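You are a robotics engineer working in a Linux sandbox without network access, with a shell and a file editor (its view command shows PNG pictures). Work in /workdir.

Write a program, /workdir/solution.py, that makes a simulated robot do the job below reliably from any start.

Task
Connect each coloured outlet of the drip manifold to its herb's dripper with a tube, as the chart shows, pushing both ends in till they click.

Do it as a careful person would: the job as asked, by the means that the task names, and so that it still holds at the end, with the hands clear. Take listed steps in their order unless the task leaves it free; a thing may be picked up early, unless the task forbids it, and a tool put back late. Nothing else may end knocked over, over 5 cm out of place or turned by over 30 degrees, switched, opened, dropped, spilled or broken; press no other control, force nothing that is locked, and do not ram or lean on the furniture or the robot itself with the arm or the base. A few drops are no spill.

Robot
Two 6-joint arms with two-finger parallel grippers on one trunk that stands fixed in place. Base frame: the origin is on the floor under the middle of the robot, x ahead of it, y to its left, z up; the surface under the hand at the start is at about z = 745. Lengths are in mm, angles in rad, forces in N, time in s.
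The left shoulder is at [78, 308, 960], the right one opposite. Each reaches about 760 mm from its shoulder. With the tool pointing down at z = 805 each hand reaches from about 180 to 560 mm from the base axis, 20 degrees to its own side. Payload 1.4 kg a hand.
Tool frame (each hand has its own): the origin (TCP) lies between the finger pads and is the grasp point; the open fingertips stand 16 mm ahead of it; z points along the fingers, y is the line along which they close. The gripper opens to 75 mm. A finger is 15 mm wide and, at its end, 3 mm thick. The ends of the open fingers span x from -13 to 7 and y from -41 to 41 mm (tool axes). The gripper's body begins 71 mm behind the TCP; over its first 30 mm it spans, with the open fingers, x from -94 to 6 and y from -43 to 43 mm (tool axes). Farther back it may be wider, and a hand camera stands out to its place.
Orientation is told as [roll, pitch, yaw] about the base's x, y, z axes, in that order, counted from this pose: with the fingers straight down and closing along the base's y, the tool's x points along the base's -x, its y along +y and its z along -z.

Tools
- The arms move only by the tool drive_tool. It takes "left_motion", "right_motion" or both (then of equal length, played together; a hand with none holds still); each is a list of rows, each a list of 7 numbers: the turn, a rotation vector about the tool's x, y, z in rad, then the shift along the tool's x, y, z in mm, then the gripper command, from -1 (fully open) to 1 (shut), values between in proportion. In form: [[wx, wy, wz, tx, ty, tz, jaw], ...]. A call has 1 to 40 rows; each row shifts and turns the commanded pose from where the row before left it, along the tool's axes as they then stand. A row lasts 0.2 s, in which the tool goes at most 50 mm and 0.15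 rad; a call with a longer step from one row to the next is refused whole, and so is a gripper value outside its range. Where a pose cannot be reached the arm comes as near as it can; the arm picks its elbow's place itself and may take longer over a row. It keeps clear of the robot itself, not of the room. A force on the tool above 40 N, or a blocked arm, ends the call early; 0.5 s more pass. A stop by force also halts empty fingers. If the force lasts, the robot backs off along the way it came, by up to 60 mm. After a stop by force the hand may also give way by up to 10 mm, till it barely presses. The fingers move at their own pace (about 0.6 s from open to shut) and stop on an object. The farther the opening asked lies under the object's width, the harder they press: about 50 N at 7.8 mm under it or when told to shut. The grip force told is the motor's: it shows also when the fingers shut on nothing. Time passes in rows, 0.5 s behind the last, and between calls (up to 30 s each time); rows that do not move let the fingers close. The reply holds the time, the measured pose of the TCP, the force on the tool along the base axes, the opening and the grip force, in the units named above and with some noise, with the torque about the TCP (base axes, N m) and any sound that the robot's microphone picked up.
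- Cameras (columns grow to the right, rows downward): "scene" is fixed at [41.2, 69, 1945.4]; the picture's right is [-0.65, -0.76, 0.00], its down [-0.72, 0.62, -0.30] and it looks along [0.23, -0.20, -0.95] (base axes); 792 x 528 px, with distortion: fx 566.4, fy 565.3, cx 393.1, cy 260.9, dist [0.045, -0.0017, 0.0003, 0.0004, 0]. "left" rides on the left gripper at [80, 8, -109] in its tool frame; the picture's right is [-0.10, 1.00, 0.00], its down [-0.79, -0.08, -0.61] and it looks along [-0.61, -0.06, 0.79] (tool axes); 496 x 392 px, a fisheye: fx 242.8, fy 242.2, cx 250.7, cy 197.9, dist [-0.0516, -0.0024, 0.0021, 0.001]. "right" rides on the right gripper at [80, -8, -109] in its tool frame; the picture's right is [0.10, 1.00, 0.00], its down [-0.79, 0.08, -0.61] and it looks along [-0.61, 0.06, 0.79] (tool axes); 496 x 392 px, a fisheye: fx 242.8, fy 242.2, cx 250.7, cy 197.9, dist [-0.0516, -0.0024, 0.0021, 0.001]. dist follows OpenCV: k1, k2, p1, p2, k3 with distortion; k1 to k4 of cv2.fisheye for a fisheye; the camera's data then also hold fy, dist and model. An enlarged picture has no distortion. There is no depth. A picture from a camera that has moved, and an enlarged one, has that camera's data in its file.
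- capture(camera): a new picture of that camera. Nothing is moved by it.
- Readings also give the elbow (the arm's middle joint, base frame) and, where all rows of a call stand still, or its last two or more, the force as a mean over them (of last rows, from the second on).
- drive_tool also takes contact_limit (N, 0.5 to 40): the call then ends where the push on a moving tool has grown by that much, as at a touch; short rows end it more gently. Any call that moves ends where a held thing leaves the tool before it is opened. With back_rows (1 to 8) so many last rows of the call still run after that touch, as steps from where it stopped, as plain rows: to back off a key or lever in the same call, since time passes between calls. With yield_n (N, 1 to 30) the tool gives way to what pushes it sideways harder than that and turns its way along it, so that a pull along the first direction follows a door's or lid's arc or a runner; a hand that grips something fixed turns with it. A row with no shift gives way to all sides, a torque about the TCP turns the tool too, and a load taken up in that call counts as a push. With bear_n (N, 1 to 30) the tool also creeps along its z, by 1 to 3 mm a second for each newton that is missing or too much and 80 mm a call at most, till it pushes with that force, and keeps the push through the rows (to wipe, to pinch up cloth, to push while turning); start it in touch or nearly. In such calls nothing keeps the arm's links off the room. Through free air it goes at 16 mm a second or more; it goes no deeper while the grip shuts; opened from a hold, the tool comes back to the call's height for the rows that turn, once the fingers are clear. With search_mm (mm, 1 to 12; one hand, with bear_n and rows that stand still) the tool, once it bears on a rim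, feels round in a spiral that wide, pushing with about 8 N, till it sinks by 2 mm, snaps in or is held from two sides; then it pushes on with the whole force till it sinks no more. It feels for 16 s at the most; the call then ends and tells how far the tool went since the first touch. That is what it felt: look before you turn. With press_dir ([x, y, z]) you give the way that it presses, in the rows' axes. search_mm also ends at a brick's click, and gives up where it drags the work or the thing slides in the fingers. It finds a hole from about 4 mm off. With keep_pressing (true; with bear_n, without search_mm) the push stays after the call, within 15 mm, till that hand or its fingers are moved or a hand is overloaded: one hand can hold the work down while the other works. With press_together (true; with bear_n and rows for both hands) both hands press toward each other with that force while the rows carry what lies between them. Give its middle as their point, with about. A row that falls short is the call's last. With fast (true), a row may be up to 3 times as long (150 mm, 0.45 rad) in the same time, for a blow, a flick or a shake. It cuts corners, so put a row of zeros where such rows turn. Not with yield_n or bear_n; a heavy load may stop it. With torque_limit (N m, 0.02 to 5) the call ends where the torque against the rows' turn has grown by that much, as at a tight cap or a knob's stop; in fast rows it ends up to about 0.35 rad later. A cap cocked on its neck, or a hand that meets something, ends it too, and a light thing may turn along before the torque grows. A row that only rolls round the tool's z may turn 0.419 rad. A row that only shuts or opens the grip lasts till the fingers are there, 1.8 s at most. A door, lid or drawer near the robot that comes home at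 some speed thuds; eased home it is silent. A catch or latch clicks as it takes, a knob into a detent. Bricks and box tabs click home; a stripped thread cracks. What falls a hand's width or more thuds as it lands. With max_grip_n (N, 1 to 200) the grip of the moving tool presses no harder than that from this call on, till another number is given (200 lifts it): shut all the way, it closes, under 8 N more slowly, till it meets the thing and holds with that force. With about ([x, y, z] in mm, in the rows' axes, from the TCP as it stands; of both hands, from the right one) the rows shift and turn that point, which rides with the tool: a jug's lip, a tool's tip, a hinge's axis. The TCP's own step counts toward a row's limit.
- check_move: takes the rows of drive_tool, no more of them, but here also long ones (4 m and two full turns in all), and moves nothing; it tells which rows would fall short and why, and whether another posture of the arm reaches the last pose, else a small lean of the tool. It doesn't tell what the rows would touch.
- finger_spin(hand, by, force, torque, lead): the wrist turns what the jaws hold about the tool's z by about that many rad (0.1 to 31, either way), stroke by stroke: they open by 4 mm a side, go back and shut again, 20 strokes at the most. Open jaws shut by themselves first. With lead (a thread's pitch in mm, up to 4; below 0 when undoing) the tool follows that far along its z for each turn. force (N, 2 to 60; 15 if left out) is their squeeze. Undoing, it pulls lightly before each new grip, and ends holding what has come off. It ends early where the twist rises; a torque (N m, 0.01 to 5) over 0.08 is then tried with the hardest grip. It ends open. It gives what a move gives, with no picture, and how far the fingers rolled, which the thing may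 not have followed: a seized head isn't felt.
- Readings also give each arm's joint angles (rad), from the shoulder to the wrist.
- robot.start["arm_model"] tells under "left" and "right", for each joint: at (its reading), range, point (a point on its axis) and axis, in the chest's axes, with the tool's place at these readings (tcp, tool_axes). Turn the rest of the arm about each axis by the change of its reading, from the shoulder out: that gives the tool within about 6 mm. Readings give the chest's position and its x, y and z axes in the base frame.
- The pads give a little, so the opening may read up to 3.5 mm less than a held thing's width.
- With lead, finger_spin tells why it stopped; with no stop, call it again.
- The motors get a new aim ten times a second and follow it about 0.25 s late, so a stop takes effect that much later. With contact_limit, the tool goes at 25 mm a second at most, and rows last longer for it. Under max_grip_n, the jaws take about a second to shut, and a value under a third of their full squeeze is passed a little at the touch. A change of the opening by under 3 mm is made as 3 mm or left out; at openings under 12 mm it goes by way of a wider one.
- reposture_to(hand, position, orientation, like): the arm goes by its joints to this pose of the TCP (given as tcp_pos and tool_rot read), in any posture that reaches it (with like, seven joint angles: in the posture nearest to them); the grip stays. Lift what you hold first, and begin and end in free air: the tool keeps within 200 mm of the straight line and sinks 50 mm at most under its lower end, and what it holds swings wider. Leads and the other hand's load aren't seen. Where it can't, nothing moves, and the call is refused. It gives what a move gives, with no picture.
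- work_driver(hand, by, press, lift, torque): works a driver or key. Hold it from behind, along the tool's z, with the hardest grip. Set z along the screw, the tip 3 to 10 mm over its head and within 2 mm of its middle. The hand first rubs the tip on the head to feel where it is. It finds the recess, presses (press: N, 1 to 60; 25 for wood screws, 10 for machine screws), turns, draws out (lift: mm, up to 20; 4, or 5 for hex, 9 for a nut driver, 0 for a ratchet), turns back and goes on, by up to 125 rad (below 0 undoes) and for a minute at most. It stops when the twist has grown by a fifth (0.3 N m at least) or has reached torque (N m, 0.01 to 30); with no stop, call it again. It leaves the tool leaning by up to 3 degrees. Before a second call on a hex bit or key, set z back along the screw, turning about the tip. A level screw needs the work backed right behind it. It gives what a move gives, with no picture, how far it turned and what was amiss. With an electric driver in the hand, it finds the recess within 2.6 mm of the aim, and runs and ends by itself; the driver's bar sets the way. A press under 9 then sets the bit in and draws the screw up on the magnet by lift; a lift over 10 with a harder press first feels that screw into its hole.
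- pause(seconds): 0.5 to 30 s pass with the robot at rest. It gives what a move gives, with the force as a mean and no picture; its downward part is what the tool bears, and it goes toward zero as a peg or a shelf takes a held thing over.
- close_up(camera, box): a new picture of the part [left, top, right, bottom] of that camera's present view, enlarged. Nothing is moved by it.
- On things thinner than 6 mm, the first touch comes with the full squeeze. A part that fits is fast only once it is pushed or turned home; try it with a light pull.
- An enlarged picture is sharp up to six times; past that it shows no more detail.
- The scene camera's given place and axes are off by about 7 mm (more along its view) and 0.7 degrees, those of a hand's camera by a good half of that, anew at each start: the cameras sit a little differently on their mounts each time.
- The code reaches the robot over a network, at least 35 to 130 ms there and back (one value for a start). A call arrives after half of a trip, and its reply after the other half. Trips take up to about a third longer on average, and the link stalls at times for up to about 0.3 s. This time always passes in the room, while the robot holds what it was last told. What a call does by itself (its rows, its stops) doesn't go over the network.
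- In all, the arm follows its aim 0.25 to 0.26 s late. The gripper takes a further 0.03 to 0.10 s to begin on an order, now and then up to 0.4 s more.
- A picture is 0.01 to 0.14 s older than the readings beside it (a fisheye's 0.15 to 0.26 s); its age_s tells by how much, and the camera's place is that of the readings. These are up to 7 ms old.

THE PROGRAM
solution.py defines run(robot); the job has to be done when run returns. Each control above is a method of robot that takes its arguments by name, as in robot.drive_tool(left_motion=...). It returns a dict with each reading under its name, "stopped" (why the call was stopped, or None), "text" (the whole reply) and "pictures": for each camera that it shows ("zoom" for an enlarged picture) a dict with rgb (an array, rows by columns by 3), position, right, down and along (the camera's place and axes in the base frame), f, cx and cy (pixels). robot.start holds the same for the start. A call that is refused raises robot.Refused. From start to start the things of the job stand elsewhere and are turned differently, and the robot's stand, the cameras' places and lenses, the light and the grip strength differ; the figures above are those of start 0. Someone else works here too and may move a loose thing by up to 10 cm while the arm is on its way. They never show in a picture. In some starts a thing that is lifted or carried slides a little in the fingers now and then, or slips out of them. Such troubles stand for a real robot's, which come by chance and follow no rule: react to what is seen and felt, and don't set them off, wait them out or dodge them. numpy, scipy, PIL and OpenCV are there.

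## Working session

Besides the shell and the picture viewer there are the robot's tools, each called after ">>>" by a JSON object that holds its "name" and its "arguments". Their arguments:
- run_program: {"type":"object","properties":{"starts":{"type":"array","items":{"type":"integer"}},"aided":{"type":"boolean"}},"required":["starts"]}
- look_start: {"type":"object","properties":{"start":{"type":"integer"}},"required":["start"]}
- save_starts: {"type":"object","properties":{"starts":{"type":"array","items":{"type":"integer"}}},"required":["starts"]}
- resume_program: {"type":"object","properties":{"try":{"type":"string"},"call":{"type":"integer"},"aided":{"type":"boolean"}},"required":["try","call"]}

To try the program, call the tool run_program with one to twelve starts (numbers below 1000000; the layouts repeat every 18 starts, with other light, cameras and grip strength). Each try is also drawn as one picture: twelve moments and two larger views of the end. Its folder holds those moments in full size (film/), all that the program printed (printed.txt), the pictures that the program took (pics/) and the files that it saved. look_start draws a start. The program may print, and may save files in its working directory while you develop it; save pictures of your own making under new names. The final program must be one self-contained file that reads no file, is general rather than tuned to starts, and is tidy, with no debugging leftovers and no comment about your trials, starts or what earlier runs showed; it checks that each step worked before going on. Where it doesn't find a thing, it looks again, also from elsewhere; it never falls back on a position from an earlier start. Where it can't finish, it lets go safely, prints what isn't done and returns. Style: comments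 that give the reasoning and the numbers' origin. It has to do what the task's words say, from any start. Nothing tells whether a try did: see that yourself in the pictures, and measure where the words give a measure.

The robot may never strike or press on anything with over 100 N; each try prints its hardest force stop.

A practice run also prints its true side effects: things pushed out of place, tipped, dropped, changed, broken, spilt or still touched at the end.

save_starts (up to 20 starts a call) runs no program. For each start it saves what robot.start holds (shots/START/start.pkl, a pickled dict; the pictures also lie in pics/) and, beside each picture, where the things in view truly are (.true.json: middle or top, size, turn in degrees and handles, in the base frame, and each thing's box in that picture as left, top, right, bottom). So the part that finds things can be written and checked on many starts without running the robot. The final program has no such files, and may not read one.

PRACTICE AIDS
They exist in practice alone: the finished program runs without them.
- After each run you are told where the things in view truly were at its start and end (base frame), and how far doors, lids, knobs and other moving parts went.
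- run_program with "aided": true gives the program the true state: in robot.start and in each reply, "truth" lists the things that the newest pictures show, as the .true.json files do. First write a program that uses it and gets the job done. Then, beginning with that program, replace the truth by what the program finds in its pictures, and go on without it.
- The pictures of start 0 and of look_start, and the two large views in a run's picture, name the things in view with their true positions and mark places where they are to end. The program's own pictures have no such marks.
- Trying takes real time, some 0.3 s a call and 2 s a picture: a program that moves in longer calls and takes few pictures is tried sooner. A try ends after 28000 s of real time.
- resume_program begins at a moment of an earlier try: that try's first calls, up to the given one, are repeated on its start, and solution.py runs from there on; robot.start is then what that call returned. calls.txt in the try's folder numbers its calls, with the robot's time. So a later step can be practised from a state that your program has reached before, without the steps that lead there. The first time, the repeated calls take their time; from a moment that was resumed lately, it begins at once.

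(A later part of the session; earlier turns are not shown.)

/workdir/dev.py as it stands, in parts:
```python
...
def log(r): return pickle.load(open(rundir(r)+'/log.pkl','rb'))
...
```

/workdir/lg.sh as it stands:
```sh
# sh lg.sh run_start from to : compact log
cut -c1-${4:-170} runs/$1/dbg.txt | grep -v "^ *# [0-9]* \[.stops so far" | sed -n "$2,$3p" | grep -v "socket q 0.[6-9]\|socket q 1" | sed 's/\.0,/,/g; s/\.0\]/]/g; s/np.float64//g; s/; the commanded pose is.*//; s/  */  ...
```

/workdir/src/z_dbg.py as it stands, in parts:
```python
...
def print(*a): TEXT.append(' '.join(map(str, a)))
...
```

```bash
cd /workdir; for s in 0 7 13; do echo == $s; grep -n "TUBE\|E2\|plugged\|AGAIN\|TROUBLE\|MOVE\|RELAY\|carry\|lower out\|REGRASP\|put down" runs/034_start$s/dbg.txt | cut -c1-150 | head -70; done
```

```text
== 0
4:TUBE (3, 9) left [6.5 6.8] [-30.6 432.2   6.4] 35 70.2
16:  carry 0 yaw -100 az -100 lean 37 n=53 
17:  lower out 300 height 340 far [-10.8 -15.3 269.5] launch 0.66 -110
36:  carry 3 yaw -100 az -100 lean 24 n=84 
37:  lower out 120 height 303 far [  66.6 -131.4  232.1] launch 0.47 -152
53:  plugged 3 n=108 t=180.6
59:RELAY right 7.73687334529574 125
63:  carry 9 yaw 110 az 110 lean 10 n=135 
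64:  lower out 300 height 300 far [ 55.8 267.  229.6] launch 0.75 118
80:  plugged 9 n=159 t=266.9
82: E2 right 169 landed 244 err -7 tilt 48 askew -2 cost 1.3
90:  carry 0 yaw -40 az -40 lean 27 n=180 need 118
98:  AGAIN stopped in row 3 (right hand): the held thing left the tool; the commanded pose is now the measured one 193
99:TROUBLE stopped in row 3 (right hand): the held thing left the tool; the commanded pose is now the measured one 194
101: E2 right 204 landed 234 err 7 tilt 11 askew -90 cost 4.4
111:  carry 11 yaw 92 az 92 lean 45 n=221 need 110
122:  carry 3 yaw 87 az 37 lean 24 n=238 need 150
137:  plugged 3 n=256 t=396.5
138:TUBE (4, 10) right [9.3 5.1] [  -2.6 -421.1    6.6] 258 399.6
146:  carry 4 yaw -70 az -100 lean 38 n=268 
147:  lower out 300 height 340 far [ -99.7 -233.7  269.7] launch 0.82 -70
158:  carry 4 yaw -70 az -100 lean 16 n=287 
173:  plugged 4 n=303 t=454.5
175: E2 right 312 landed 233 err -2 tilt 45 askew -19 cost 1.6
183:  carry 6 yaw 72 az 92 lean 37 n=323 need 80
195:  carry 10 yaw -80 az -150 lean 20 n=341 need 173
210:  plugged 10 n=362 t=528.4
211:TUBE (2, 11) right [10.5  3.3] [ 18.9 296.5   6.7] 364 531.4
214:TROUBLE the connector is not where it was seen 366
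216:TUBE (2, 11) right [10.5  3.3] [-78.6 329.    6.7] 381 564.6
224:  carry 0 yaw 80 az 80 lean 37 n=391 
225:  lower out 300 height 340 far [ 46.6 338.4 269.9] launch 0.69 84
237:  AGAIN stopped in row 3 (right hand): the held thing left the tool; the commanded pose is now the measured one 410
238:TROUBLE stopped in row 3 (right hand): the held thing left the tool; the commanded pose is now the measured one 411
241:TUBE (2, 11) right [10.7  3.3] [-19.9 192.1  41.8] 462 700.0
251:  carry 13 yaw -100 az -100 lean 45 n=478 
252:  lower out 300 height 480 far [  67.3 -400.3  269.7] launch 0.82 -100
273:  carry 11 yaw -100 az -120 lean 19 n=513 
274:  lower out 300 height 300 far [ -30.4 -223.4  229.7] launch 0.82 -100
294:  plugged 11 n=538 t=807.0
296: E2 right 547 landed 231 err -2 tilt 54 askew -18 cost 1.6
304:  carry 6 yaw 63 az 43 lean 45 n=558 need 122
317:  AGAIN stopped in row 3 (right hand): the held thing left the tool; the commanded pose is now the measured one 580
318:TROUBLE stopped in row 3 (right hand): the held thing left the tool; the commanded pose is now the measured one 581
320: E2 left 590 landed 177 err -34 tilt 44 askew -28 cost inf
321:MOVE right 590
326:TROUBLE stopped in row 3 (right hand): the force on the tool passed its limit at 40 N (the readings are from after the stop); the commanded pose i
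328:RELAY right 8.535337725457179 602
332:  carry 11 yaw -110 az -115 lean 2 n=614 
333:  lower out 300 height 440 far [   8.7 -246.1  229.7] launch 0.82 -110
353:  plugged 11 n=639 t=949.5
355: E2 right 646 landed 219 err 1 tilt 60 askew 0 cost 3.5
363:  carry 6 yaw 63 az 43 lean 45 n=656 need 122
372:  AGAIN stopped in row 3 (right hand): the held thing left the tool; the commanded pose is now the measured one 670
373:TROUBLE stopped in row 3 (right hand): the held thing left the tool; the commanded pose is now the measured one 671
375: E2 left 680 landed 174 err -42 tilt 53 askew -20 cost inf
376:RELAY right 10.102724562075512 680
380:  carry 11 yaw -100 az -120 lean 10 n=690 
381:  lower out 300 height 440 far [ -31.5 -228.6  229.8] launch 0.82 -100
397:  plugged 11 n=711 t=1053.1
399: E2 left 718 landed 212 err -2 tilt 61 askew -1 cost inf
400:MOVE right 718
409:  put down at [   2.9 -277.9    8.1] 65 731
411: E2 right 739 landed 210 err 1 tilt 51 askew 0 cost 3.4
419:  carry 6 yaw 63 az 43 lean 45 n=749 need 122
430:  AGAIN the connector does not turn in the fingers 768
432:TROUBLE the connector has slid in the fingers 772
433:  put down at [   2.9 -277.9    8.1] 65 775
435:RELAY right 10.084072549635955 784
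439:  carry 2 yaw 70 az 70 lean 11 n=795 
== 7
4:TUBE (3, 9) right [9.7 7.2] [  8.3 385.8   6.5] 33 61.1
12:  carry 0 yaw 80 az 80 lean 44 n=43 
13:  lower out 300 height 340 far [ 34.5 338.8 269.7] launch 0.82 80
25:  carry 9 yaw -60 az -60 lean 31 n=63 
26:  lower out 300 height 308 far [199.1 -87.5 237.6] launch 0.78 -64
30:  AGAIN the connector has moved in the fingers 71
32:TROUBLE the connector has slid in the fingers 75
33:  put down at [   0.  -370.     6.5] 0 78
34:  lower out 300 height 308 far [ 226.1 -426.6  237.3] launch 0.60 31
37:TUBE (3, 9) right [10.4  7.2] [-72.6 369.8   6.5] 99 167.5
47:  carry 9 yaw 120 az 125 lean 29 n=115 
48:  lower out 280 height 335 far [  5.4 206.1 265. ] launch 0.82 120
60:  carry 9 yaw 120 az 125 lean 18 n=135 
79:  plugged 9 n=155 t=239.1
81: E2 left 160 landed 217 err -9 tilt 35 askew 0 cost 9.7
93:  carry 7 yaw -89 az -89 lean 41 n=179 need 110
125:  AGAIN the connector does not turn in the fingers 229
127:  carry 7 yaw -89 az -89 lean 28 n=233 need 110
147:  AGAIN the connector does not turn in the fingers 272
149:  carry 1 yaw -19 az -19 lean 28 n=276 need 96
161:  carry 3 yaw -74 az 36 lean 26 n=303 need 234
164:  AGAIN a pose is out of reach 308
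166:  carry 1 yaw -19 az -19 lean 28 n=312 need 96
172:  carry 3 yaw -74 az 36 lean 26 n=325 need 234
183:  AGAIN a pose is out of reach 339
185:  carry 3 yaw -74 az 36 lean 26 n=343 need 234
190:  AGAIN a pose is out of reach 349
191:TROUBLE a pose is out of reach 350
192:  put down at [-66.8 223.8   8.3] -40 353
200: E2 left 382 landed 155 err 24 tilt 30 askew -32 cost inf
201:MOVE left 382
206:TROUBLE the connector is not where it was seen 387
214: E2 left 420 landed 130 err 1 tilt 44 askew -166 cost inf
215:MOVE left 420
222:  put down at [ 12.8 282.5   7.6] -65 431
230:RELAY right 7.569625453824113 459
234:  carry 3 yaw 100 az 100 lean 23 n=469 
235:  lower out 300 height 302 far [-27.7 192.1 231. ] launch 0.82 100
251:  plugged 3 n=491 t=717.9
259: E2 left 514 landed 100 err 9 tilt 65 askew -98 cost inf
260:MOVE right 514
266:TROUBLE the connector is not where it was seen 523
275: E2 left 549 landed 86 err 25 tilt 98 askew -169 cost inf
276:RELAY right 9.845358189088422 549
280:  carry 3 yaw -80 az -80 lean 20 n=560 
281:  lower out 300 height 300 far [  27.8 -191.3  229. ] launch 0.82 -80
305:  plugged 3 n=588 t=866.4
313: E2 left 613 landed 92 err 8 tilt 56 askew -64 cost inf
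314:RELAY right 9.37366183625713 613
318:  carry 9 yaw -60 az -60 lean 20 n=624 
319:  lower out 300 height 300 far [205.1 -95.  228.8] launch 0.78 -64
335:  plugged 9 n=645 t=954.4
343:RELAY right 9.9105951791918 669
347:  carry 3 yaw -90 az -100 lean 20 n=679 
348:  lower out 300 height 300 far [ -56.2 -190.   228.6] launch 0.82 -90
372:  plugged 3 n=707 t=1050.2
376:RELAY right 10.28930438531741 719
380:  carry 9 yaw 70 az 70 lean 21 n=731 
381:  lower out 300 height 301 far [200.5 250.1 229.1] launch 0.59 85
397:  plugged 9 n=755 t=1121.7
400: E2 left 765 landed 208 err 13 tilt 2 askew 108 cost inf
401:RELAY right 10.606367499146913 765
405:  carry 3 yaw -20 az -35 lean 18 n=777 
406:  lower out 300 height 300 far [ 143.9 -140.5  228.5] launch 0.82 -20
460:  plugged 3 n=844 t=1243.2
464: E2 left 859 landed 194 err -5 tilt 8 askew -146 cost inf
465:RELAY right 11.135508149705954 859
469:  carry 9 yaw 130 az 145 lean 7 n=871 
470:  lower out 200 height 300 far [  8.  113.6 228.4] launch 0.82 131
490:  plugged 9 n=897 t=1319.1
== 13
4:TUBE (3, 9) right [2.9 2.2] [ -49.7 -443.6    6.2] 34 67.9
12:  carry 3 yaw 110 az 105 lean 37 n=45 
13:  lower out 180 height 340 far [ 40.4  81.6 269.3] launch 0.70 129
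26:  carry 3 yaw 110 az 105 lean 18 n=66 
41:  plugged 3 n=86 t=137.1
46: E2 left 106 landed 215 err -30 tilt 27 askew -21 cost inf
47:MOVE left 106
53:TROUBLE stopped in row 2 (left hand): the force on the tool passed its limit at 40 N (the readings are from after the stop); the commanded pose is 
57: E2 left 128 landed 217 err 0 tilt 34 askew -43 cost inf
58:MOVE left 128
63:TROUBLE the connector is not where it was seen 132
67: E2 left 149 landed 216 err 0 tilt 32 askew -44 cost inf
68:MOVE left 149
74:TROUBLE the connector is not where it was seen 156
78: E2 left 174 landed 215 err 0 tilt 34 askew -44 cost inf
79:MOVE left 174
84:TROUBLE the connector is not where it was seen 178
88:RELAY left 3.1786778383694845 196
92:  carry 9 yaw -120 az -145 lean 20 n=207 
93:  lower out 200 height 300 far [ -6.   50.5 229.3] launch 0.82 -120
109:  plugged 9 n=229 t=342.3
111: E2 right 235 landed 219 err -17 tilt 76 askew -27 cost 1.9
119:  carry 4 yaw 51 az 51 lean 38 n=245 need 140
132:  carry 3 yaw 45 az 35 lean 25 n=264 need 106
147:  plugged 3 n=283 t=419.7
148:TUBE (4, 10) left [4.7 6.4] [ 41.3 410.6   6. ] 285 422.9
156:  carry 0 yaw 40 az 40 lean 36 n=297 
157:  lower out 300 height 340 far [136.  280.9 269.2] launch 0.82 40
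169:  carry 10 yaw -140 az -135 lean 13 n=317 
170:  lower out 240 height 440 far [  14.8 -102.8  229.2] launch 0.82 -140
190:  plugged 10 n=341 t=509.7
192: E2 right 349 landed 236 err 3 tilt 54 askew 4 cost 0.7
200:  carry 5 yaw 47 az 47 lean 45 n=360 need 128
215:  carry 4 yaw 68 az 28 lean 15 n=381 need 131
230:  plugged 4 n=402 t=587.5
231:TUBE (2, 11) left [3.9 6.1] [-68.6 265.2   6. ] 404 590.3
241:  carry 0 yaw 40 az 40 lean 45 n=418 
242:  lower out 300 height 340 far [139.  283.2 269.1] launch 0.82 40
255:  carry 11 yaw -110 az -115 lean 18 n=439 
256:  lower out 280 height 440 far [  58.1 -254.2  229.1] launch 0.66 -135
272:  plugged 11 n=462 t=675.3
274: E2 left 469 landed 240 err 9 tilt 60 askew 0 cost 4.4
282:  REGRASP 12.6 480
290:TROUBLE the hand does not get down to the connector 496
292: E2 right 509 landed 239 err 7 tilt 60 askew 9 cost 5.8
300:  carry 6 yaw 42 az 42 lean 45 n=520 need 118
314:  carry 2 yaw 29 az -51 lean 21 n=540 need 223
333:  plugged 2 n=563 t=820.3
334:TUBE (0, 8) left [0.7 inf] [-39.8 470.7   5.7] 565 823.1
342:  carry 0 yaw 40 az 40 lean 35 n=576 
343:  lower out 300 height 340 far [135.  280.3 268.8] launch 0.82 40
356:  carry 8 yaw 100 az 110 lean 10 n=597 
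357:  lower out 300 height 300 far [ 21.2 324.7 228.8] launch 0.82 100
373:  plugged 8 n=619 t=898.2
375: E2 left 626 landed 212 err 1 tilt 32 askew 3 cost 0.3
383:  carry 0 yaw -11 az -11 lean 26 n=638 need 93
400:  carry 0 yaw -51 az -11 lean 26 n=661 need 125
415:  plugged 0 n=680 t=973.5
416:TUBE (6, 12) right [0.6 0.9] [ -16.8 -369.3    5.7] 682 976.4
424:  carry 6 yaw -40 az -40 lean 45 n=694 
425:  lower out 300 height 340 far [ 135.4 -283.9  268.8] launch 0.82 -40
437:  carry 6 yaw -70 az -80 lean 9 n=714 
438:  lower out 300 height 440 far [  17.4 -370.9  228.8] launch 0.82 -70
458:  plugged 6 n=738 t=1055.5
460: E2 right 744 landed 267 err -4 tilt 71 askew -2 cost 0.6
468:  carry 12 yaw 131 az -169 lean 26 n=754 need 152
479:  carry 12 yaw 131 az -169 lean 23 n=772 need 152
494:  plugged 12 n=791 t=1114.0
495:TUBE (1, 7) left [ 2.6 18.1] [-24.7 373.9   5.6] 793 1116.9
507:  carry 7 yaw 100 az 105 lean 39 n=810 
```

View /workdir/runs/034_start0/film.png

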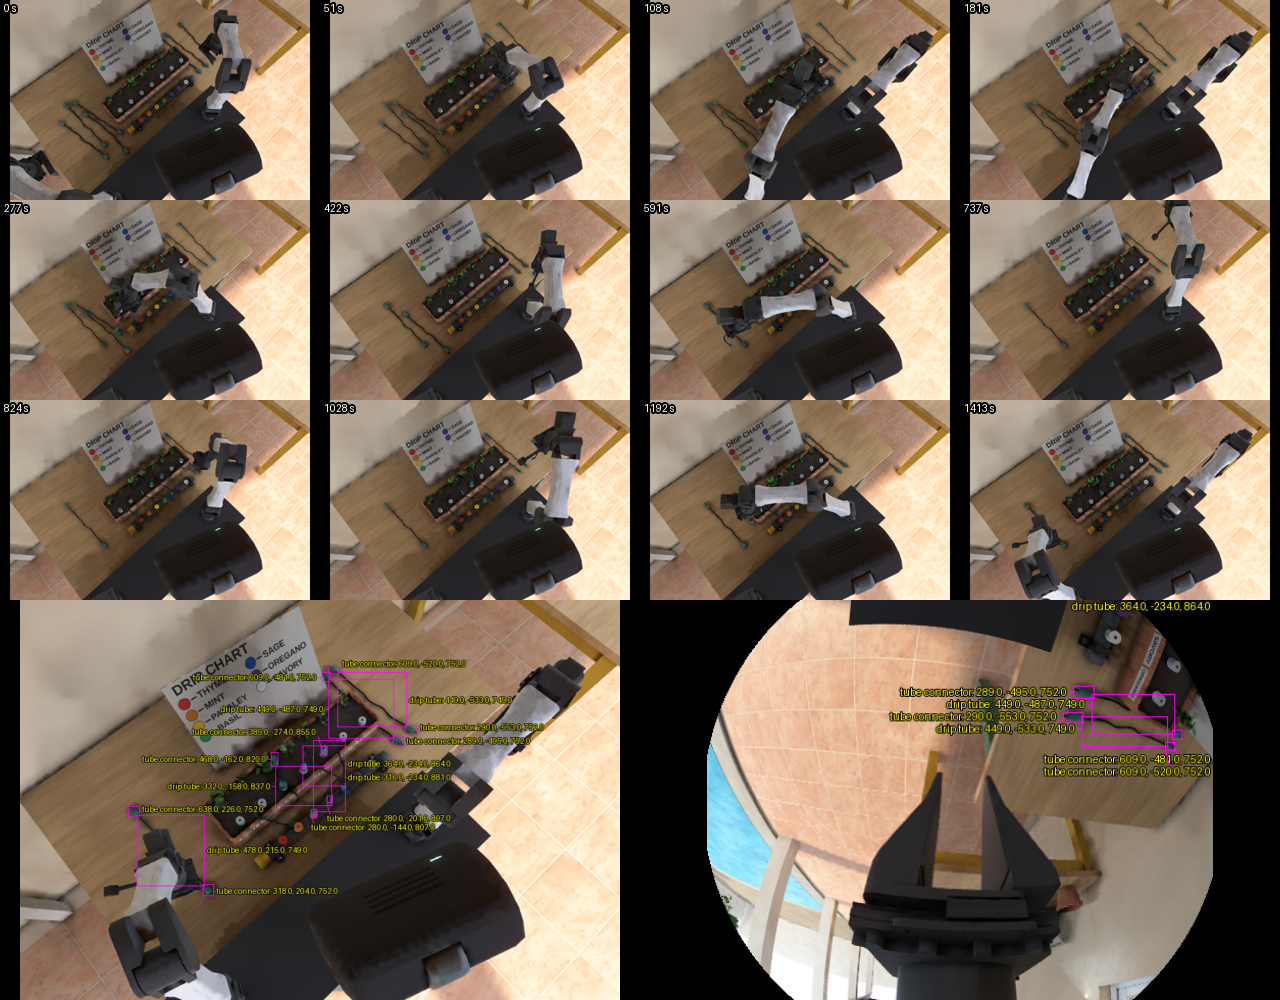

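```bash
cd /workdir; sh lg.sh 034_start0 1 137 200
```

```text
rig [ 292. -186. 745.] 2.2524196028697143
loose [(-79, 334, 7, 6), (28, 403, 7, 6), (20, 295, 7, 17), (-30, 432, 7, 14)]
loose [(-80, 335, 6, 6), (27, 403, 6, 6), (19, 296, 6, 17), (-31, 432, 6, 14), (-1, -293, 6, 4), (-4, -422, 6, -2), (0, -356, 6, 8)]
TUBE (3, 9) left [6.5 6.8] [-30.6 432.2 6.4] 35 70.2
 grasp slant 76 twist -0 roll 0 lean -11 open 34 back 14
 rest q 1.00 tilt 91 az -165 [-19.8 435.5 5.6] ([318, 202, 752], -85, 90)
 grasp slant 76 twist -0 roll 0 lean -15 open 34 back 14
 rest q 1.00 tilt 91 az -165 [-20.2 435.6 5.1] ([318, 202, 752], -85, 90)
 rest q 0.75 tilt 91 az -165 [-20.6 435.3 5.6] ([318, 202, 752], -85, 90)
 miss 3.3 [ 3.8 -0.8 -1.7] [-0.6 -0.8 0.3]
 rest q 0.78 tilt 91 az -166 [-20.2 434.9 6. ] ([318, 202, 752], -85, 90)
 miss 2.5 [ 3.1 0.9 -2.2] [0.7 0.8 3.5]
 rest q 0.78 tilt 92 az -165 [-20.5 434.8 6. ] ([318, 202, 752], -85, 90)
 miss 2.0 [ 2.6 -0.5 -2. ] [-0.4 0. 2.4]
 held slant 77.2 lat -0.1 face [15.3 -0.4 12.1] over 16.8 q 0.68 tilt 91.3 w 12.7 ([318, 202, 752], -85, 90)
 carry 0 yaw -100 az -100 lean 37 n=53 
 lower out 300 height 340 far [-10.8 -15.3 269.5] launch 0.66 -110
 hanging []
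 held slant 77.3 lat -0.0 face [15.9 -1.6 14.8] over 18.0 q 0.79 tilt 40.3 w 12.7 ([311, 96, 752], -74, 90)
 pivot push 1.0 short 4.2 tilt 36/-13 off [ 0. -1.7 1. ] give 4.8 (6.5, 0.1)
 pivot push 1.9 short 4.6 tilt 33/-13 off [-0. -1.3 0.3] give 4.7 (6.6, 0.1)
 pivot push 2.9 short 3.3 tilt 26/-13 off [-0. -1.2 -0.6] give 4.7 (4.8, 0.0)
 pivot push 3.6 short -2.3 tilt 7/-13 off [ 0. 0.1 -5.2] give 4.7 (4.2, 0.1)
 pivot push 3.1 short -1.2 tilt -9/-13 off [-0. 2.1 -0. ] give 4.7 (3.8, 0.0)
 pivot push 2.8 short -0.9 tilt -15/-13 off [0. 3. 2.7] give 4.6 (4, 0.1)
 held slant 13.2 lat -0.3 face [ 3.6 -2.6 26.6] over 19.2 q 0.77 tilt 23.6 w 12.7 ([311, 96, 752], -74, 90)
 pivot push 1.0 short 2.0 tilt 5/-4 off [0. 1.8 0.3] give 5.2 (5.6, 0.2)
 pivot push 1.4 short 2.6 tilt 1/-4 off [0. 1.7 0.1] give 5.3 (6, 0.0)
 pivot push 1.9 short 2.2 tilt 0/-4 off [0. 1.6 0.2] give 5.3 (5.9, 0.1)
 pivot push 2.3 short 1.6 tilt -1/-4 off [0. 1.4 0.3] give 5.3 (5.5, 0.1)
 pivot push 2.6 short 0.1 tilt -4/-4 off [-0. 1.3 0.6] give 5.3 (5.7, 0.0)
 held slant 23.5 lat -0.2 face [ 8.5 -1.5 24.9] over 19.3 q 0.83 tilt 3.8 w 13.0 ([311, 96, 752], -74, 90)
 carry 3 yaw -100 az -100 lean 24 n=84 
 lower out 120 height 303 far [ 66.6 -131.4 232.1] launch 0.47 -152
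 hanging []
 held slant 23.7 lat 0.1 face [ 8.7 -1.4 25.1] over 19.6 q 0.84 tilt 0.5 w 13.0 ([311, 96, 752], -74, 90)
 held slant 23.7 lat -0.1 face [ 8.2 -1.6 25.3] over 19.5 q 0.80 tilt 0.2 w 13.0 ([311, 96, 752], -74, 90)
 entry drop 0.0 ([311, 96, 752], -74, 90)
 held slant 23.7 lat -0.2 face [ 8.6 -1.6 24.9] over 19.3 q 0.86 tilt 0.3 w 13.0 ([311, 96, 752], -74, 90)
 touch: top-tip [ 1.3 -6.5 -0. ] moved [-1.7 -0.9 -3.2] ([311, 96, 752], -74, 90)
 entry drop 3.3 ([311, 96, 752], -74, 90)
 press 15.0 [ 0.3 -1.5 14. ] ([311, 96, 752], -74, 90)
 # 106 ['heard=snap']
 press 22.0 [ 0.9 -0.5 19.8] ([311, 96, 752], -74, 90)
 held slant 23.3 lat -0.1 face [ 8.5 -1.5 25.2] over 19.6 q 0.81 tilt 0.3 w 13.0 ([311, 96, 752], -74, 90)
 plugged 3 n=108 t=180.6
 candidates [(4.7, -1, -291, 6), (7.1, 1, -354, 6), (1.2, 20, -247, 25)]
 candidates [(4.7, 0, -291, 6), (7.1, 1, -354, 6), (1.2, 21, -247, 25)]
 # 117 ['stopped=stopped in row 14 (right hand): the force on the tool passed its limit at 40 N (the readings are from after the stop)
 candidates [(4.7, 1, -290, 6), (7.1, 2, -353, 6), (1.2, 22, -246, 25), (6.1, 23, 294, 6)]
 candidates [(4.7, 1, -290, 6), (7.1, 2, -353, 6), (1.2, 22, -246, 25), (6.1, 23, 294, 6), (5.9, 21, 294, 6), (6.8, 1, -348, 6), (9.4, -2, -413, 6)]
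RELAY right 7.73687334529574 125
 held slant 10.0 lat 0.2 face [ 2.8 0.2 24.3] over 16.7 q 0.84 tilt 1.2 w 13.0 ([311, 96, 752], -74, 90)
 # 133 ['heard=pop']
 held slant 10.3 lat -0.3 face [ 2.1 0.6 24.2] over 16.5 q 0.66 tilt 1.0 w 13.0 ([311, 96, 752], -74, 90)
 carry 9 yaw 110 az 110 lean 10 n=135 
 lower out 300 height 300 far [ 55.8 267. 229.6] launch 0.75 118
 hanging []
 held slant 11.1 lat -0.1 face [ 2.4 1.3 25.3] over 17.7 q 0.90 tilt 1.0 w 13.0 ([314, 84, 753], 153, 94)
 held slant 11.2 lat 0.2 face [ 2.4 1.6 25.5] over 17.9 q 0.83 tilt 0.6 w 13.0 ([313, 88, 753], -83, 93)
 entry drop 0.0 ([311, 95, 752], -77, 90)
 held slant 11.0 lat -0.1 face [ 2.4 1.2 25.2] over 17.5 q 0.82 tilt 0.6 w 13.0 ([311, 95, 752], -77, 90)
 touch: top-tip [ 0.7 -4.6 -0. ] moved [-0.3 0.5 -0.3] ([311, 95, 752], -77, 90)
 entry drop 3.3 ([310, 99, 752], -76, 90)
 press 15.0 [-0.9 -1.8 13.7] ([310, 99, 752], -76, 90)
 # 157 ['heard=snap']
 press 22.0 [ 0.2 0.6 19.6] ([310, 99, 752], -76, 90)
 held slant 10.7 lat -0.1 face [ 2.6 1.3 24.6] over 17.0 q 0.89 tilt 0.4 w 13.0 ([310, 99, 752], -76, 90)
 plugged 9 n=159 t=266.9
 candidates [(4, 258, 380, 6), (5.2, -81, 330, 6), (6.5, 26, 404, 6), (3.8, 18, 301, 6), (5.9, 346, 393, 6), (0, 56, 313, 7)]
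 E2 right 169 landed 244 err -7 tilt 48 askew -2 cost 1.3
 grasp slant 67 twist 13 roll 16 lean 28 open 34 back 15
 rest q 0.99 tilt 47 az 101 [ 58.8 303.1 20.4] ([309, 101, 752], -76, 91)
 grasp slant 67 twist 13 roll 15 lean 29 open 34 back 15
 rest q 0.94 tilt 47 az 101 [ 59.5 302.8 20.6] ([309, 101, 752], -76, 91)
 rest q 0.96 tilt 47 az 101 [ 59.4 302.9 20.5] ([309, 101, 752], -76, 91)
 miss 0.2 [-0.3 -2.7 2.8] [-0.4 0.7 -0.1]
 held slant 67.3 lat -0.2 face [12.5 -0.1 16.5] over 15.7 q 0.81 tilt 41.1 w 12.7 ([310, 100, 752], -74, 92)
 carry 0 yaw -40 az -40 lean 27 n=180 need 118
 held slant 61.8 lat 0.3 face [ 9.9 -0.1 19.8] over 15.2 q 0.61 tilt 34.8 w 12.7 ([311, 95, 752], -75, 90)
 pivot push 1.0 short 4.9 tilt 33/-11 off [-0. -0.4 0.7] give 4.6 (0, 5.8)
 pivot push 2.1 short 3.7 tilt 28/-11 off [-0. -0.3 0.5] give 4.6 (0.1, 6.1)
 pivot push 2.9 short 3.8 tilt 23/-11 off [-0. -0.1 0.1] give 4.6 (0, 6.0)
 pivot push 3.7 short 2.8 tilt 16/-11 off [ 0. -0.4 -0.6] give 4.6 (0, 4.4)
 # 193 ['stopped=stopped in row 3 (right hand): the held thing left the tool
 AGAIN stopped in row 3 (right hand): the held thing left the tool
TROUBLE stopped in row 3 (right hand): the held thing left the tool
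 candidates [(3.9, 257, 377, 6), (5.1, -79, 328, 6), (6.4, 28, 402, 6), (5.6, 345, 385, 6), (0.3, 32, 297, 10), (1.9, 32, 158, 22)]
 E2 right 204 landed 234 err 7 tilt 11 askew -90 cost 4.4
 grasp slant 27 twist -7 roll -1 lean 19 open 34 back 15
 rest q 1.09 tilt 90 az -163 [ 24.2 296.2 5.5] ([311, 95, 752], -75, 90)
 grasp slant 92 twist 27 roll -1 lean 1 open 34 back 12
 rest q 0.99 tilt 92 az -163 [ 28.9 298.4 6.3] ([311, 95, 752], -75, 90)
 rest q 1.02 tilt 92 az -162 [ 28.2 298.2 6.6] ([311, 95, 752], -75, 90)
 miss 2.1 [ 2.4 -0.1 -0.4] [-0.3 0.7 2.7]
 rest q 0.99 tilt 92 az -162 [ 28. 298.6 6.6] ([311, 95, 752], -75, 90)
 miss 1.8 [ 1.7 0.5 -0.4] [ 0. -1.1 2.8]
 held slant 93.2 lat -1.4 face [16.1 0.8 7.6] over 17.0 q 0.72 tilt 91.4 w 13.0 ([307, 96, 752], -46, 90)
 carry 11 yaw 92 az 92 lean 45 n=221 need 110
 held slant 93.0 lat -0.6 face [16.3 1.6 8.3] over 17.2 q 0.75 tilt 48.4 w 13.0 ([389, -244, 873], -4, 48)
 pivot push 1.0 short 1.8 tilt 39/-18 off [ 0. 0.8 -1.5] give 3.7 (0.2, 5.9)
 pivot push 1.5 short 2.5 tilt 31/-18 off [-0. 0.7 -0.8] give 3.7 (0, 4.9)
 pivot push 2.2 short 0.7 tilt 18/-18 off [-0. 0.5 -0. ] give 3.7 (0.1, 4.8)
 pivot push 2.4 short 0.6 tilt 5/-18 off [-0. 0.7 0. ] give 3.7 (0, 4.3)
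 pivot push 2.5 short 0.6 tilt -7/-18 off [0. 0.7 0.3] give 3.7 (0.1, 3.6)
 pivot push 2.7 short 0.8 tilt -16/-18 off [-0. 0.6 1. ] give 3.7 (0, 4.1)
 held slant 24.5 lat 0.0 face [ 7.1 1.1 24.8] over 18.6 q 0.84 tilt 21.0 w 12.7 ([386, -266, 873], -8, 22)
 carry 3 yaw 87 az 37 lean 24 n=238 need 150
 held slant 24.8 lat -0.0 face [ 6.9 1.4 25.7] over 19.4 q 0.85 tilt 0.2 w 12.7 ([280, -204, 834], -14, 0)
 held slant 24.4 lat 0.0 face [ 6.7 1.9 25.5] over 19.1 q 0.72 tilt 0.3 w 12.7 ([279, -202, 825], -14, 1)
 entry drop 0.0 ([275, -201, 817], -14, 1)
 held slant 24.4 lat -0.1 face [ 7. 1.3 25.3] over 19.1 q 0.83 tilt 0.3 w 12.7 ([275, -201, 817], -14, 1)
 touch: top-tip [ 1.6 -4.3 -0. ] moved [ 0.6 1.8 -1.8] ([275, -201, 817], -14, 1)
 entry drop 3.7 ([280, -200, 813], -13, 0)
 press 15.0 [ 0.2 1.5 13.5] ([280, -200, 812], -13, 0)
 # 254 ['heard=snap']
 press 22.0 [ 0.4 0.8 17.1] ([280, -200, 807], -13, 1)
 held slant 24.4 lat -0.1 face [ 6.9 1.2 25.2] over 18.9 q 0.77 tilt 0.2 w 12.7 ([280, -200, 807], -13, 0)
 plugged 3 n=256 t=396.5
```

```bash
cd /workdir; sh lg.sh 034_start0 211 240 200; sh lg.sh 034_start0 294 328 200;  sh lg.sh 034_start0 355 376 200; sh lg.sh 034_start0 411 434 200
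```

```text
TUBE (2, 11) right [10.5 3.3] [ 18.9 296.5 6.7] 364 531.4
 grasp slant 92 twist 27 roll -1 lean 1 open 34 back 12
 rest q -0.00 tilt 91 az -163 [ 28.5 299.2 6.6] ([212, 129, 752], -82, 90)
TROUBLE the connector is not where it was seen 366
loose [(-79, 329, 7, 10), (28, 403, 7, 7), (39, 149, 8, 126), (-1, -294, 7, 6), (0, -355, 7, 8)]
TUBE (2, 11) right [10.5 3.3] [-78.6 329. 6.7] 381 564.6
 grasp slant 76 twist 13 roll 3 lean -13 open 34 back 14
 rest q 0.96 tilt 92 az -171 [-70. 331.1 7.6] ([212, 129, 752], -82, 90)
 grasp slant 76 twist -0 roll 0 lean -16 open 34 back 14
 rest q 0.94 tilt 92 az -171 [-69.5 329.5 7.7] ([212, 129, 752], -82, 90)
 rest q 0.80 tilt 92 az -171 [-69.1 330.1 7.6] ([212, 129, 752], -82, 90)
 miss -0.6 [-0.7 -0.1 0.3] [-0.8 -1.5 4.5]
 held slant 76.6 lat 0.1 face [12.3 0.6 14.1] over 14.3 q 0.68 tilt 91.9 w 13.0 ([212, 131, 752], -82, 90)
 carry 0 yaw 80 az 80 lean 37 n=391 
 lower out 300 height 340 far [ 46.6 338.4 269.9] launch 0.69 84
 hanging [[115, -20, -233, 783]]
 held slant 76.4 lat -0.2 face [12.9 1.3 13.9] over 14.9 q 0.82 tilt 40.0 w 13.0 ([289, -3, 825], -12, 40)
 pivot push 1.0 short 4.4 tilt 38/-18 off [ 0. -0.5 3.4] give 5.5 (0, 5.6)
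 pivot push 1.8 short 4.6 tilt 36/-18 off [-0. -0.7 2.4] give 5.5 (0, 5.2)
 pivot push 2.6 short 4.7 tilt 35/-18 off [ 0. -1. 0.8] give 5.5 (0, 4.9)
 pivot push 3.5 short 4.9 tilt 33/-18 off [-0. -1.1 0.3] give 5.5 (0, 5.1)
 pivot push 4.4 short 3.3 tilt 28/-18 off [-0. -0.9 -1.7] give 5.6 (0.1, 5.9)
 pivot push 5.0 short 2.2 tilt 19/-18 off [-0. -0.3 -3. ] give 5.6 (0, 5.5)
 pivot push 5.4 short -3.9 tilt -4/-18 off [-0. 0.8 -5.3] give 5.6 (0, 4.3)
 # 410 ['stopped=stopped in row 3 (right hand): the held thing left the tool
 AGAIN stopped in row 3 (right hand): the held thing left the tool
TROUBLE stopped in row 3 (right hand): the held thing left the tool
loose [(109, 500, 7, -110), (28, 408, 7, 3), (-21, 168, 7, 43), (39, 150, 8, 116), (-1, -295, 7, 6), (0, -356, 7, 8)]
loose [(109, 500, 7, -110), (28, 408, 7, 3), (-21, 168, 7, 43), (39, 150, 8, 116), (-1, -295, 7, 6), (0, -356, 7, 8), (-20, 192, 42, 50), (24, 150, 7, 43), (190, 39, 77, 157), (269, 117, 7, -158)]
 plugged 11 n=538 t=807.0
 candidates [(3.9, 338, -320, 7), (4.5, -1, -356, 7), (2.6, 338, -283, 7), (0.4, 3, -281, 7), (3.6, -2, -297, 7)]
 E2 right 547 landed 231 err -2 tilt 54 askew -18 cost 1.6
 grasp slant 84 twist -0 roll 0 lean 30 open 23 back 16
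 rest q 0.97 tilt 59 az -132 [ 8.6 -275.6 11.6] ([289, -474, 757], 117, 58)
 grasp slant 92 twist -0 roll 0 lean 33 open 23 back 16
 rest q 0.92 tilt 59 az -132 [ 8.1 -276.6 13. ] ([289, -474, 757], 117, 58)
 rest q 0.75 tilt 60 az -132 [ 8.4 -275.8 13.4] ([289, -474, 757], 117, 58)
 miss -0.3 [-0.3 2.1 0.9] [-0.2 -0.7 0.8]
 held slant 92.8 lat -0.1 face [15. 0.9 8. ] over 15.9 q 0.62 tilt 60.1 w 13.0 ([290, -475, 757], 119, 58)
 carry 6 yaw 63 az 43 lean 45 n=558 need 122
 held slant 92.6 lat 0.1 face [15.2 1.3 8.2] over 16.2 q 0.82 tilt 47.9 w 13.0 ([294, -338, 824], 130, 47)
 pivot push 1.0 short 0.8 tilt 36/-18 off [ 0. 0.6 -1.2] give 3.0 (0.1, 6.8)
 pivot push 1.3 short 1.5 tilt 25/-18 off [ 0. 0.3 -0.7] give 3.0 (0.1, 4.2)
 pivot push 1.8 short 0.6 tilt 13/-18 off [0. 0.5 0.4] give 3.0 (0.1, 3.7)
 pivot push 2.0 short 3.0 tilt 5/-18 off [0. 0.7 1.1] give 3.0 (0.1, 4.6)
 pivot push 3.0 short 0.6 tilt -7/-18 off [-0. 0.3 0.4] give 3.0 (0.1, 4.5)
 pivot push 3.2 short 1.2 tilt -15/-18 off [0. 0.3 1.2] give 3.0 (0, 4.2)
 held slant 39.4 lat 0.5 face [ 5.9 1.4 24.7] over 17.3 q 0.87 tilt 6.3 w 12.7 ([289, -357, 827], 125, 6)
 pivot push 1.0 short 5.3 tilt 10/-10 off [0. 2.8 2.2] give 3.7 (0.1, 6.2)
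 # 580 ['stopped=stopped in row 3 (right hand): the held thing left the tool
 AGAIN stopped in row 3 (right hand): the held thing left the tool
TROUBLE stopped in row 3 (right hand): the held thing left the tool
 candidates [(4.5, 1, -355, 7), (3.9, 339, -318, 7), (2.6, 339, -281, 7), (3.6, 0, -297, 7), (0.5, -48, -162, 8)]
 E2 left 590 landed 177 err -34 tilt 44 askew -28 cost inf
MOVE right 590
 grasp slant 56 twist -0 roll 0 lean 12 open 34 back 48
 rest q 1.07 tilt 53 az -167 [ -38. -161.5 11. ] ([240, -361, 758], 101, 53)
 grasp slant 65 twist -8 roll 0 lean 12 open 34 back 48
 # 593 ['stopped=stopped in row 3 (right hand): the force on the tool passed its limit at 40 N (the readings are from after the stop)
TROUBLE stopped in row 3 (right hand): the force on the tool passed its limit at 40 N (the readings are from after the stop)
 candidates [(4.5, 1, -355, 7), (0.4, -49, -162, 7), (0.3, 1, -296, 9), (3.3, 336, -319, 7)]
RELAY right 8.535337725457179 602
 E2 right 646 landed 219 err 1 tilt 60 askew 0 cost 3.5
 grasp slant 92 twist -0 roll 0 lean 32 open 23 back 16
 rest q 1.03 tilt 61 az -112 [ 19.4 -265.2 10.6] ([302, -466, 756], 132, 61)
 grasp slant 92 twist -0 roll 0 lean 31 open 23 back 16
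 rest q 0.84 tilt 62 az -112 [ 19.9 -265. 11.7] ([302, -466, 756], 132, 61)
 rest q 0.67 tilt 62 az -112 [ 19.7 -266.3 12.7] ([302, -466, 756], 132, 61)
 miss 0.5 [ 0.5 1.7 -0.4] [-0.8 -0.5 0.5]
 held slant 92.7 lat -0.5 face [14.7 0.7 6.8] over 15.7 q 0.60 tilt 62.2 w 13.0 ([303, -466, 756], 132, 61)
 carry 6 yaw 63 az 43 lean 45 n=656 need 122
 held slant 92.5 lat -0.0 face [15.4 1. 6.4] over 16.5 q 0.88 tilt 47.7 w 13.0 ([294, -339, 822], 120, 47)
 pivot push 1.0 short 1.2 tilt 37/-18 off [ 0. 0.1 -0.4] give 3.0 (0.1, 4.0)
 pivot push 1.4 short 0.7 tilt 24/-18 off [ 0. 0. -0.8] give 3.0 (0, 4.2)
 pivot push 1.6 short 1.7 tilt 14/-18 off [0. 0.2 0.8] give 3.0 (0, 4.7)
 pivot push 2.2 short 2.9 tilt 6/-18 off [-0. 0.4 1.4] give 2.9 (0, 4.5)
 pivot push 3.2 short 3.4 tilt -0/-18 off [-0. 0.4 0.7] give 3.0 (0.1, 4.4)
 # 670 ['stopped=stopped in row 3 (right hand): the held thing left the tool
 AGAIN stopped in row 3 (right hand): the held thing left the tool
TROUBLE stopped in row 3 (right hand): the held thing left the tool
 candidates [(3.9, 339, -318, 7), (4.5, 0, -355, 7), (2.6, 339, -280, 7), (3.6, -1, -296, 7), (0.5, -53, -147, 7)]
 E2 left 680 landed 174 err -42 tilt 53 askew -20 cost inf
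RELAY right 10.102724562075512 680
 E2 right 739 landed 210 err 1 tilt 51 askew 0 cost 3.4
 grasp slant 84 twist -0 roll 0 lean 33 open 23 back 16
 rest q 1.06 tilt 56 az -114 [ 17.1 -256.2 12.2] ([299, -456, 757], 131, 55)
 grasp slant 92 twist -0 roll 0 lean 36 open 23 back 16
 rest q 1.08 tilt 56 az -114 [ 17. -257.2 13.5] ([299, -456, 757], 131, 55)
 rest q 1.04 tilt 56 az -114 [ 17.1 -256.4 13.6] ([299, -456, 757], 131, 55)
 miss -0.0 [0. 1.4 1.9] [-0.6 -0.1 0.5]
 held slant 93.0 lat -0.2 face [14.7 1.1 8.6] over 15.7 q 0.81 tilt 56.9 w 13.0 ([300, -457, 757], 131, 55)
 carry 6 yaw 63 az 43 lean 45 n=749 need 122
 held slant 92.8 lat 0.0 face [15.1 1. 8.2] over 16.0 q 0.82 tilt 48.2 w 13.0 ([295, -339, 823], 125, 47)
 pivot push 1.0 short 1.1 tilt 37/-18 off [-0. -0.5 -0.9] give 3.0 (0, 5.0)
 pivot push 1.4 short 1.4 tilt 26/-18 off [0. 0.3 0.3] give 3.0 (0, 5.8)
 pivot push 1.9 short 0.9 tilt 14/-18 off [ 0. -0.3 1. ] give 3.0 (0, 3.7)
 pivot push 2.2 short 1.5 tilt 4/-18 off [0. 0.2 0.8] give 3.0 (0, 4.0)
 pivot push 2.7 short 1.5 tilt -7/-18 off [ 0. -0.1 0.2] give 3.0 (0, 3.8)
 pivot push 3.2 short -2.2 tilt -23/-18 off [-0. -0.9 0.2] give 3.1 (0, 3.1)
 held slant 38.5 lat 1.8 face [ 3.9 1.4 29.4] over 19.8 q 0.77 tilt 6.4 w 12.4 ([290, -359, 822], 125, 6)
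 AGAIN the connector does not turn in the fingers 768
 held slant 40.1 lat 1.3 face [ 3.5 1.5 30.4] over 20.1 q 0.74 tilt 4.6 w 12.4 ([292, -361, 857], 125, 5)
TROUBLE the connector has slid in the fingers 772
 put down at [ 2.9 -277.9 8.1] 65 775
 candidates [(3.9, 338, -318, 7), (4.5, 0, -355, 7), (0.2, 23, -260, 8), (2.6, 339, -280, 7), (3.6, -1, -296, 7)]
```

```bash
cd /workdir; cat sn2.py; cat > t50.py <<'EOF'
exec(open('/workdir/dev.py').read())
L=log(sys.argv[1])
for n in range(int(sys.argv[2]),int(sys.argv[3])+1):
    name,k,r=L[n]
    h='left' if 'left_motion' in k or k.get('camera')=='left' else 'right'
    if len(sys.argv)>4: h=sys.argv[4]
    rows=k.get(h+'_motion')
    print(n,name,len(rows) if rows else '',{a:b for a,b in k.items() if 'motion' not in a},r.get('time'),r.get(h+'_tcp_pos'),r.get(h+'_gripper_width'),r.get(h+'_gripper_force'),r.get(h+'_wrist_force'),r.get('heard',''),(r.get('stopped') or '')[:60])
EOF
python t50.py 34:0 183 196 right; python t50.py 34:0 400 411 right;  python t50.py 34:0 574 581 right; python t50.py 34:0 662 671 right
```

```text
# python sn2.py COLS WIDTH run:start/sel,sel ...
exec(open('/workdir/dev.py').read())
ims=[]
for a in sys.argv[3:]:
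    r,_,sel=a.partition('/'); sel=[s for s in sel.split(',') if s]
    def want(nt):
        for s in sel:
            if s.isdigit():
                if nt[1]==int(s): return True
            elif s[0].isdigit() and '-' in s:
                a,b=map(int,s.split('-'))
                if a<=nt[1]<=b: return True
            elif s==nt[0]: return True
        return not sel
    ims+=[show_note(n) for n in notes(r,want)]
mont(ims,'/workdir/v/a.png',int(sys.argv[1]),int(sys.argv[2]))
183 close_up  {'camera': 'scene', 'box': [200, 52, 582, 434]} None None None None None  
184 capture  {'camera': 'right'} None None None None None  
185 close_up  {'camera': 'right', 'box': [182, 76, 327, 221]} None None None None None  
186 drive_tool 2 {} 302.9 [300.7, -55.2, 833.6] 12.7 50.2 [0.4, 0.4, 1.2]  
187 drive_tool 3 {} 304.2 [299.3, -53.6, 819.2] 12.7 50.0 [-0.5, -0.6, 0.8]  
188 drive_tool 1 {'max_grip_n': 3} 305.5 [298.8, -54.0, 817.4] 13.6 6.1 [-0.1, -0.1, -0.5]  
189 drive_tool 4 {} 307.0 [295.5, -51.6, 820.3] 13.6 5.8 [2.2, -1.8, -1.1]  
190 drive_tool 3 {} 308.2 [294.3, -50.3, 821.5] 13.6 6.1 [1.1, -2.4, 0.3]  
191 drive_tool 3 {} 309.5 [293.0, -48.9, 822.4] 13.6 6.0 [2.9, -1.9, -0.2]  
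192 drive_tool 3 {} 310.8 [290.5, -47.1, 823.4] 13.6 4.4 [3.0, -2.9, -0.1]  
193 drive_tool 3 {} 312.3 [274.0, -31.5, 823.3] 0.0 0.1 [0.2, -1.2, -0.8]  stopped in row 3 (right hand): the held thing left the tool;
194 close_up  {'camera': 'scene', 'box': [200, 52, 582, 434]} None None None None None  
195 close_up  {'camera': 'scene', 'box': [200, 52, 582, 434]} None None None None None  
196 drive_tool 1 {} 313.7 [274.3, -31.8, 823.2] 26.0 0.2 [0.1, -0.4, 0.5]  
400 drive_tool 2 {} 596.2 [285.9, -11.3, 827.6] 13.0 50.4 [-1.3, -0.1, 0.6]  
401 drive_tool 3 {} 597.4 [286.1, -12.1, 815.1] 13.0 50.2 [0.7, 0.3, 0.1]  
402 drive_tool 1 {'max_grip_n': 3} 598.3 [285.2, -11.8, 815.1] 13.3 7.0 [-0.9, 1.6, 0.7]  
403 drive_tool 4 {} 599.8 [284.8, -16.7, 818.0] 13.6 5.6 [0.8, 3.5, -0.3]  
404 drive_tool 3 {} 601.0 [284.9, -17.3, 817.4] 13.6 5.2 [0.4, 2.5, 1.2]  
405 drive_tool 3 {} 602.2 [285.0, -17.9, 816.2] 13.6 4.9 [-1.3, 1.5, 0.5]  
406 drive_tool 2 {} 603.3 [285.0, -18.4, 816.1] 13.6 5.1 [1.3, 3.7, -0.7]  
407 drive_tool 3 {} 604.5 [284.3, -20.4, 815.7] 13.6 5.9 [1.4, 5.6, -0.5]  
408 drive_tool 3 {} 605.8 [283.0, -23.6, 816.6] 13.6 5.5 [1.3, 4.1, 0.5]  
409 drive_tool 3 {} 607.5 [279.8, -32.8, 817.4] 13.6 4.3 [1.0, 3.5, 1.5]  
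410 drive_tool 3 {} 609.3 [265.7, -61.7, 811.0] 0.0 37.6 [-0.1, -0.2, -1.3]  stopped in row 3 (right hand): the held thing left the tool;
411 close_up  {'camera': 'scene', 'box': [200, 52, 582, 434]} None None None None None  
574 drive_tool 5 {} 856.4 [284.4, -364.7, 841.8] 12.7 50.3 [-0.9, -0.6, -0.6]  
575 close_up  {'camera': 'right', 'box': [191, 88, 322, 219]} None None None None None  
576 drive_tool 4 {} 858.1 [285.6, -353.9, 841.7] 12.7 50.0 [-0.1, -1.3, 0.0]  
577 drive_tool 4 {} 859.5 [284.6, -353.5, 825.7] 12.7 50.5 [0.2, 0.0, 1.0]  
578 drive_tool 1 {'max_grip_n': 3} 860.9 [284.5, -353.2, 825.3] 13.6 5.6 [0.8, -0.4, -0.2]  
579 drive_tool 4 {} 862.3 [280.1, -357.5, 828.7] 13.6 6.2 [1.3, 1.2, -0.3]  
580 drive_tool 3 {} 864.4 [278.1, -372.3, 824.3] 0.0 36.5 [-0.1, 0.1, 0.6]  stopped in row 3 (right hand): the held thing left the tool;
581 close_up  {'camera': 'scene', 'box': [200, 52, 582, 434]} None None None None None  
662 drive_tool 2 {} 982.6 [293.8, -338.3, 826.4] 13.0 49.8 [-0.7, 0.1, 0.6]  
663 drive_tool 3 {} 983.8 [294.8, -339.4, 812.8] 13.0 49.9 [0.2, 0.4, 0.7]  
664 drive_tool 1 {'max_grip_n': 3} 985.2 [294.2, -338.6, 811.5] 13.6 6.6 [-0.2, 1.1, 0.2]  
665 drive_tool 4 {} 987.2 [292.0, -346.0, 816.5] 13.6 4.0 [1.4, 1.5, -1.2]  
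666 drive_tool 3 {} 988.5 [289.8, -350.3, 819.8] 13.6 4.2 [0.8, 2.4, -0.6]  
667 drive_tool 3 {} 989.7 [287.7, -354.1, 823.7] 13.6 4.7 [0.7, 2.6, -0.3]  
668 drive_tool 3 {} 991.0 [286.1, -357.1, 825.6] 13.6 4.5 [0.7, 2.9, -0.8]  
669 drive_tool 3 {} 992.2 [284.7, -359.7, 825.6] 13.6 4.4 [2.0, 3.3, -1.1]  
670 drive_tool 3 {} 993.8 [280.2, -379.4, 818.5] 0.0 38.0 [1.8, -1.4, -2.1]  stopped in row 3 (right hand): the held thing left the tool;
671 close_up  {'camera': 'scene', 'box': [200, 52, 582, 434]} None None None None None  
```

```bash
cd /workdir; cp -r src old/src_034; ls runs/034_start0 | head; ls runs/034_start0/pics | sed -n 1,12p; ls runs/034_start0/pics | wc -l; sed -n 180,195p runs/034_start0/calls.txt | cut -c1-150; cat runs/034_start0/pics/185_*.json; du -sh runs; df -h /workdir | tail -1
```

```text
calls.txt
dbg.txt
film
film.png
log.pkl
notes.pkl
pics
printed.txt
solution.py
000_left.json
000_left.png
000_right.json
000_right.png
000_scene.json
000_scene.png
004_scene.json
004_scene.png
007_left.json
007_left.png
009_left.json
009_left.png
696
180 294.9 s drive_tool
181 300.2 s drive_tool
182 301.2 s drive_tool
183 301.4 s close_up
184 301.5 s capture
185 301.8 s close_up
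186 302.9 s drive_tool
187 304.2 s drive_tool
188 305.5 s drive_tool
189 307.0 s drive_tool
190 308.2 s drive_tool
191 309.5 s drive_tool
192 310.8 s drive_tool
193 312.3 s drive_tool
194 312.5 s close_up
195 312.6 s close_up
3.8G	runs
/dev/vda        252G  6.0G   76G   8% /cat: 'runs/034_start0/pics/185_*.json': No such file or directory
```

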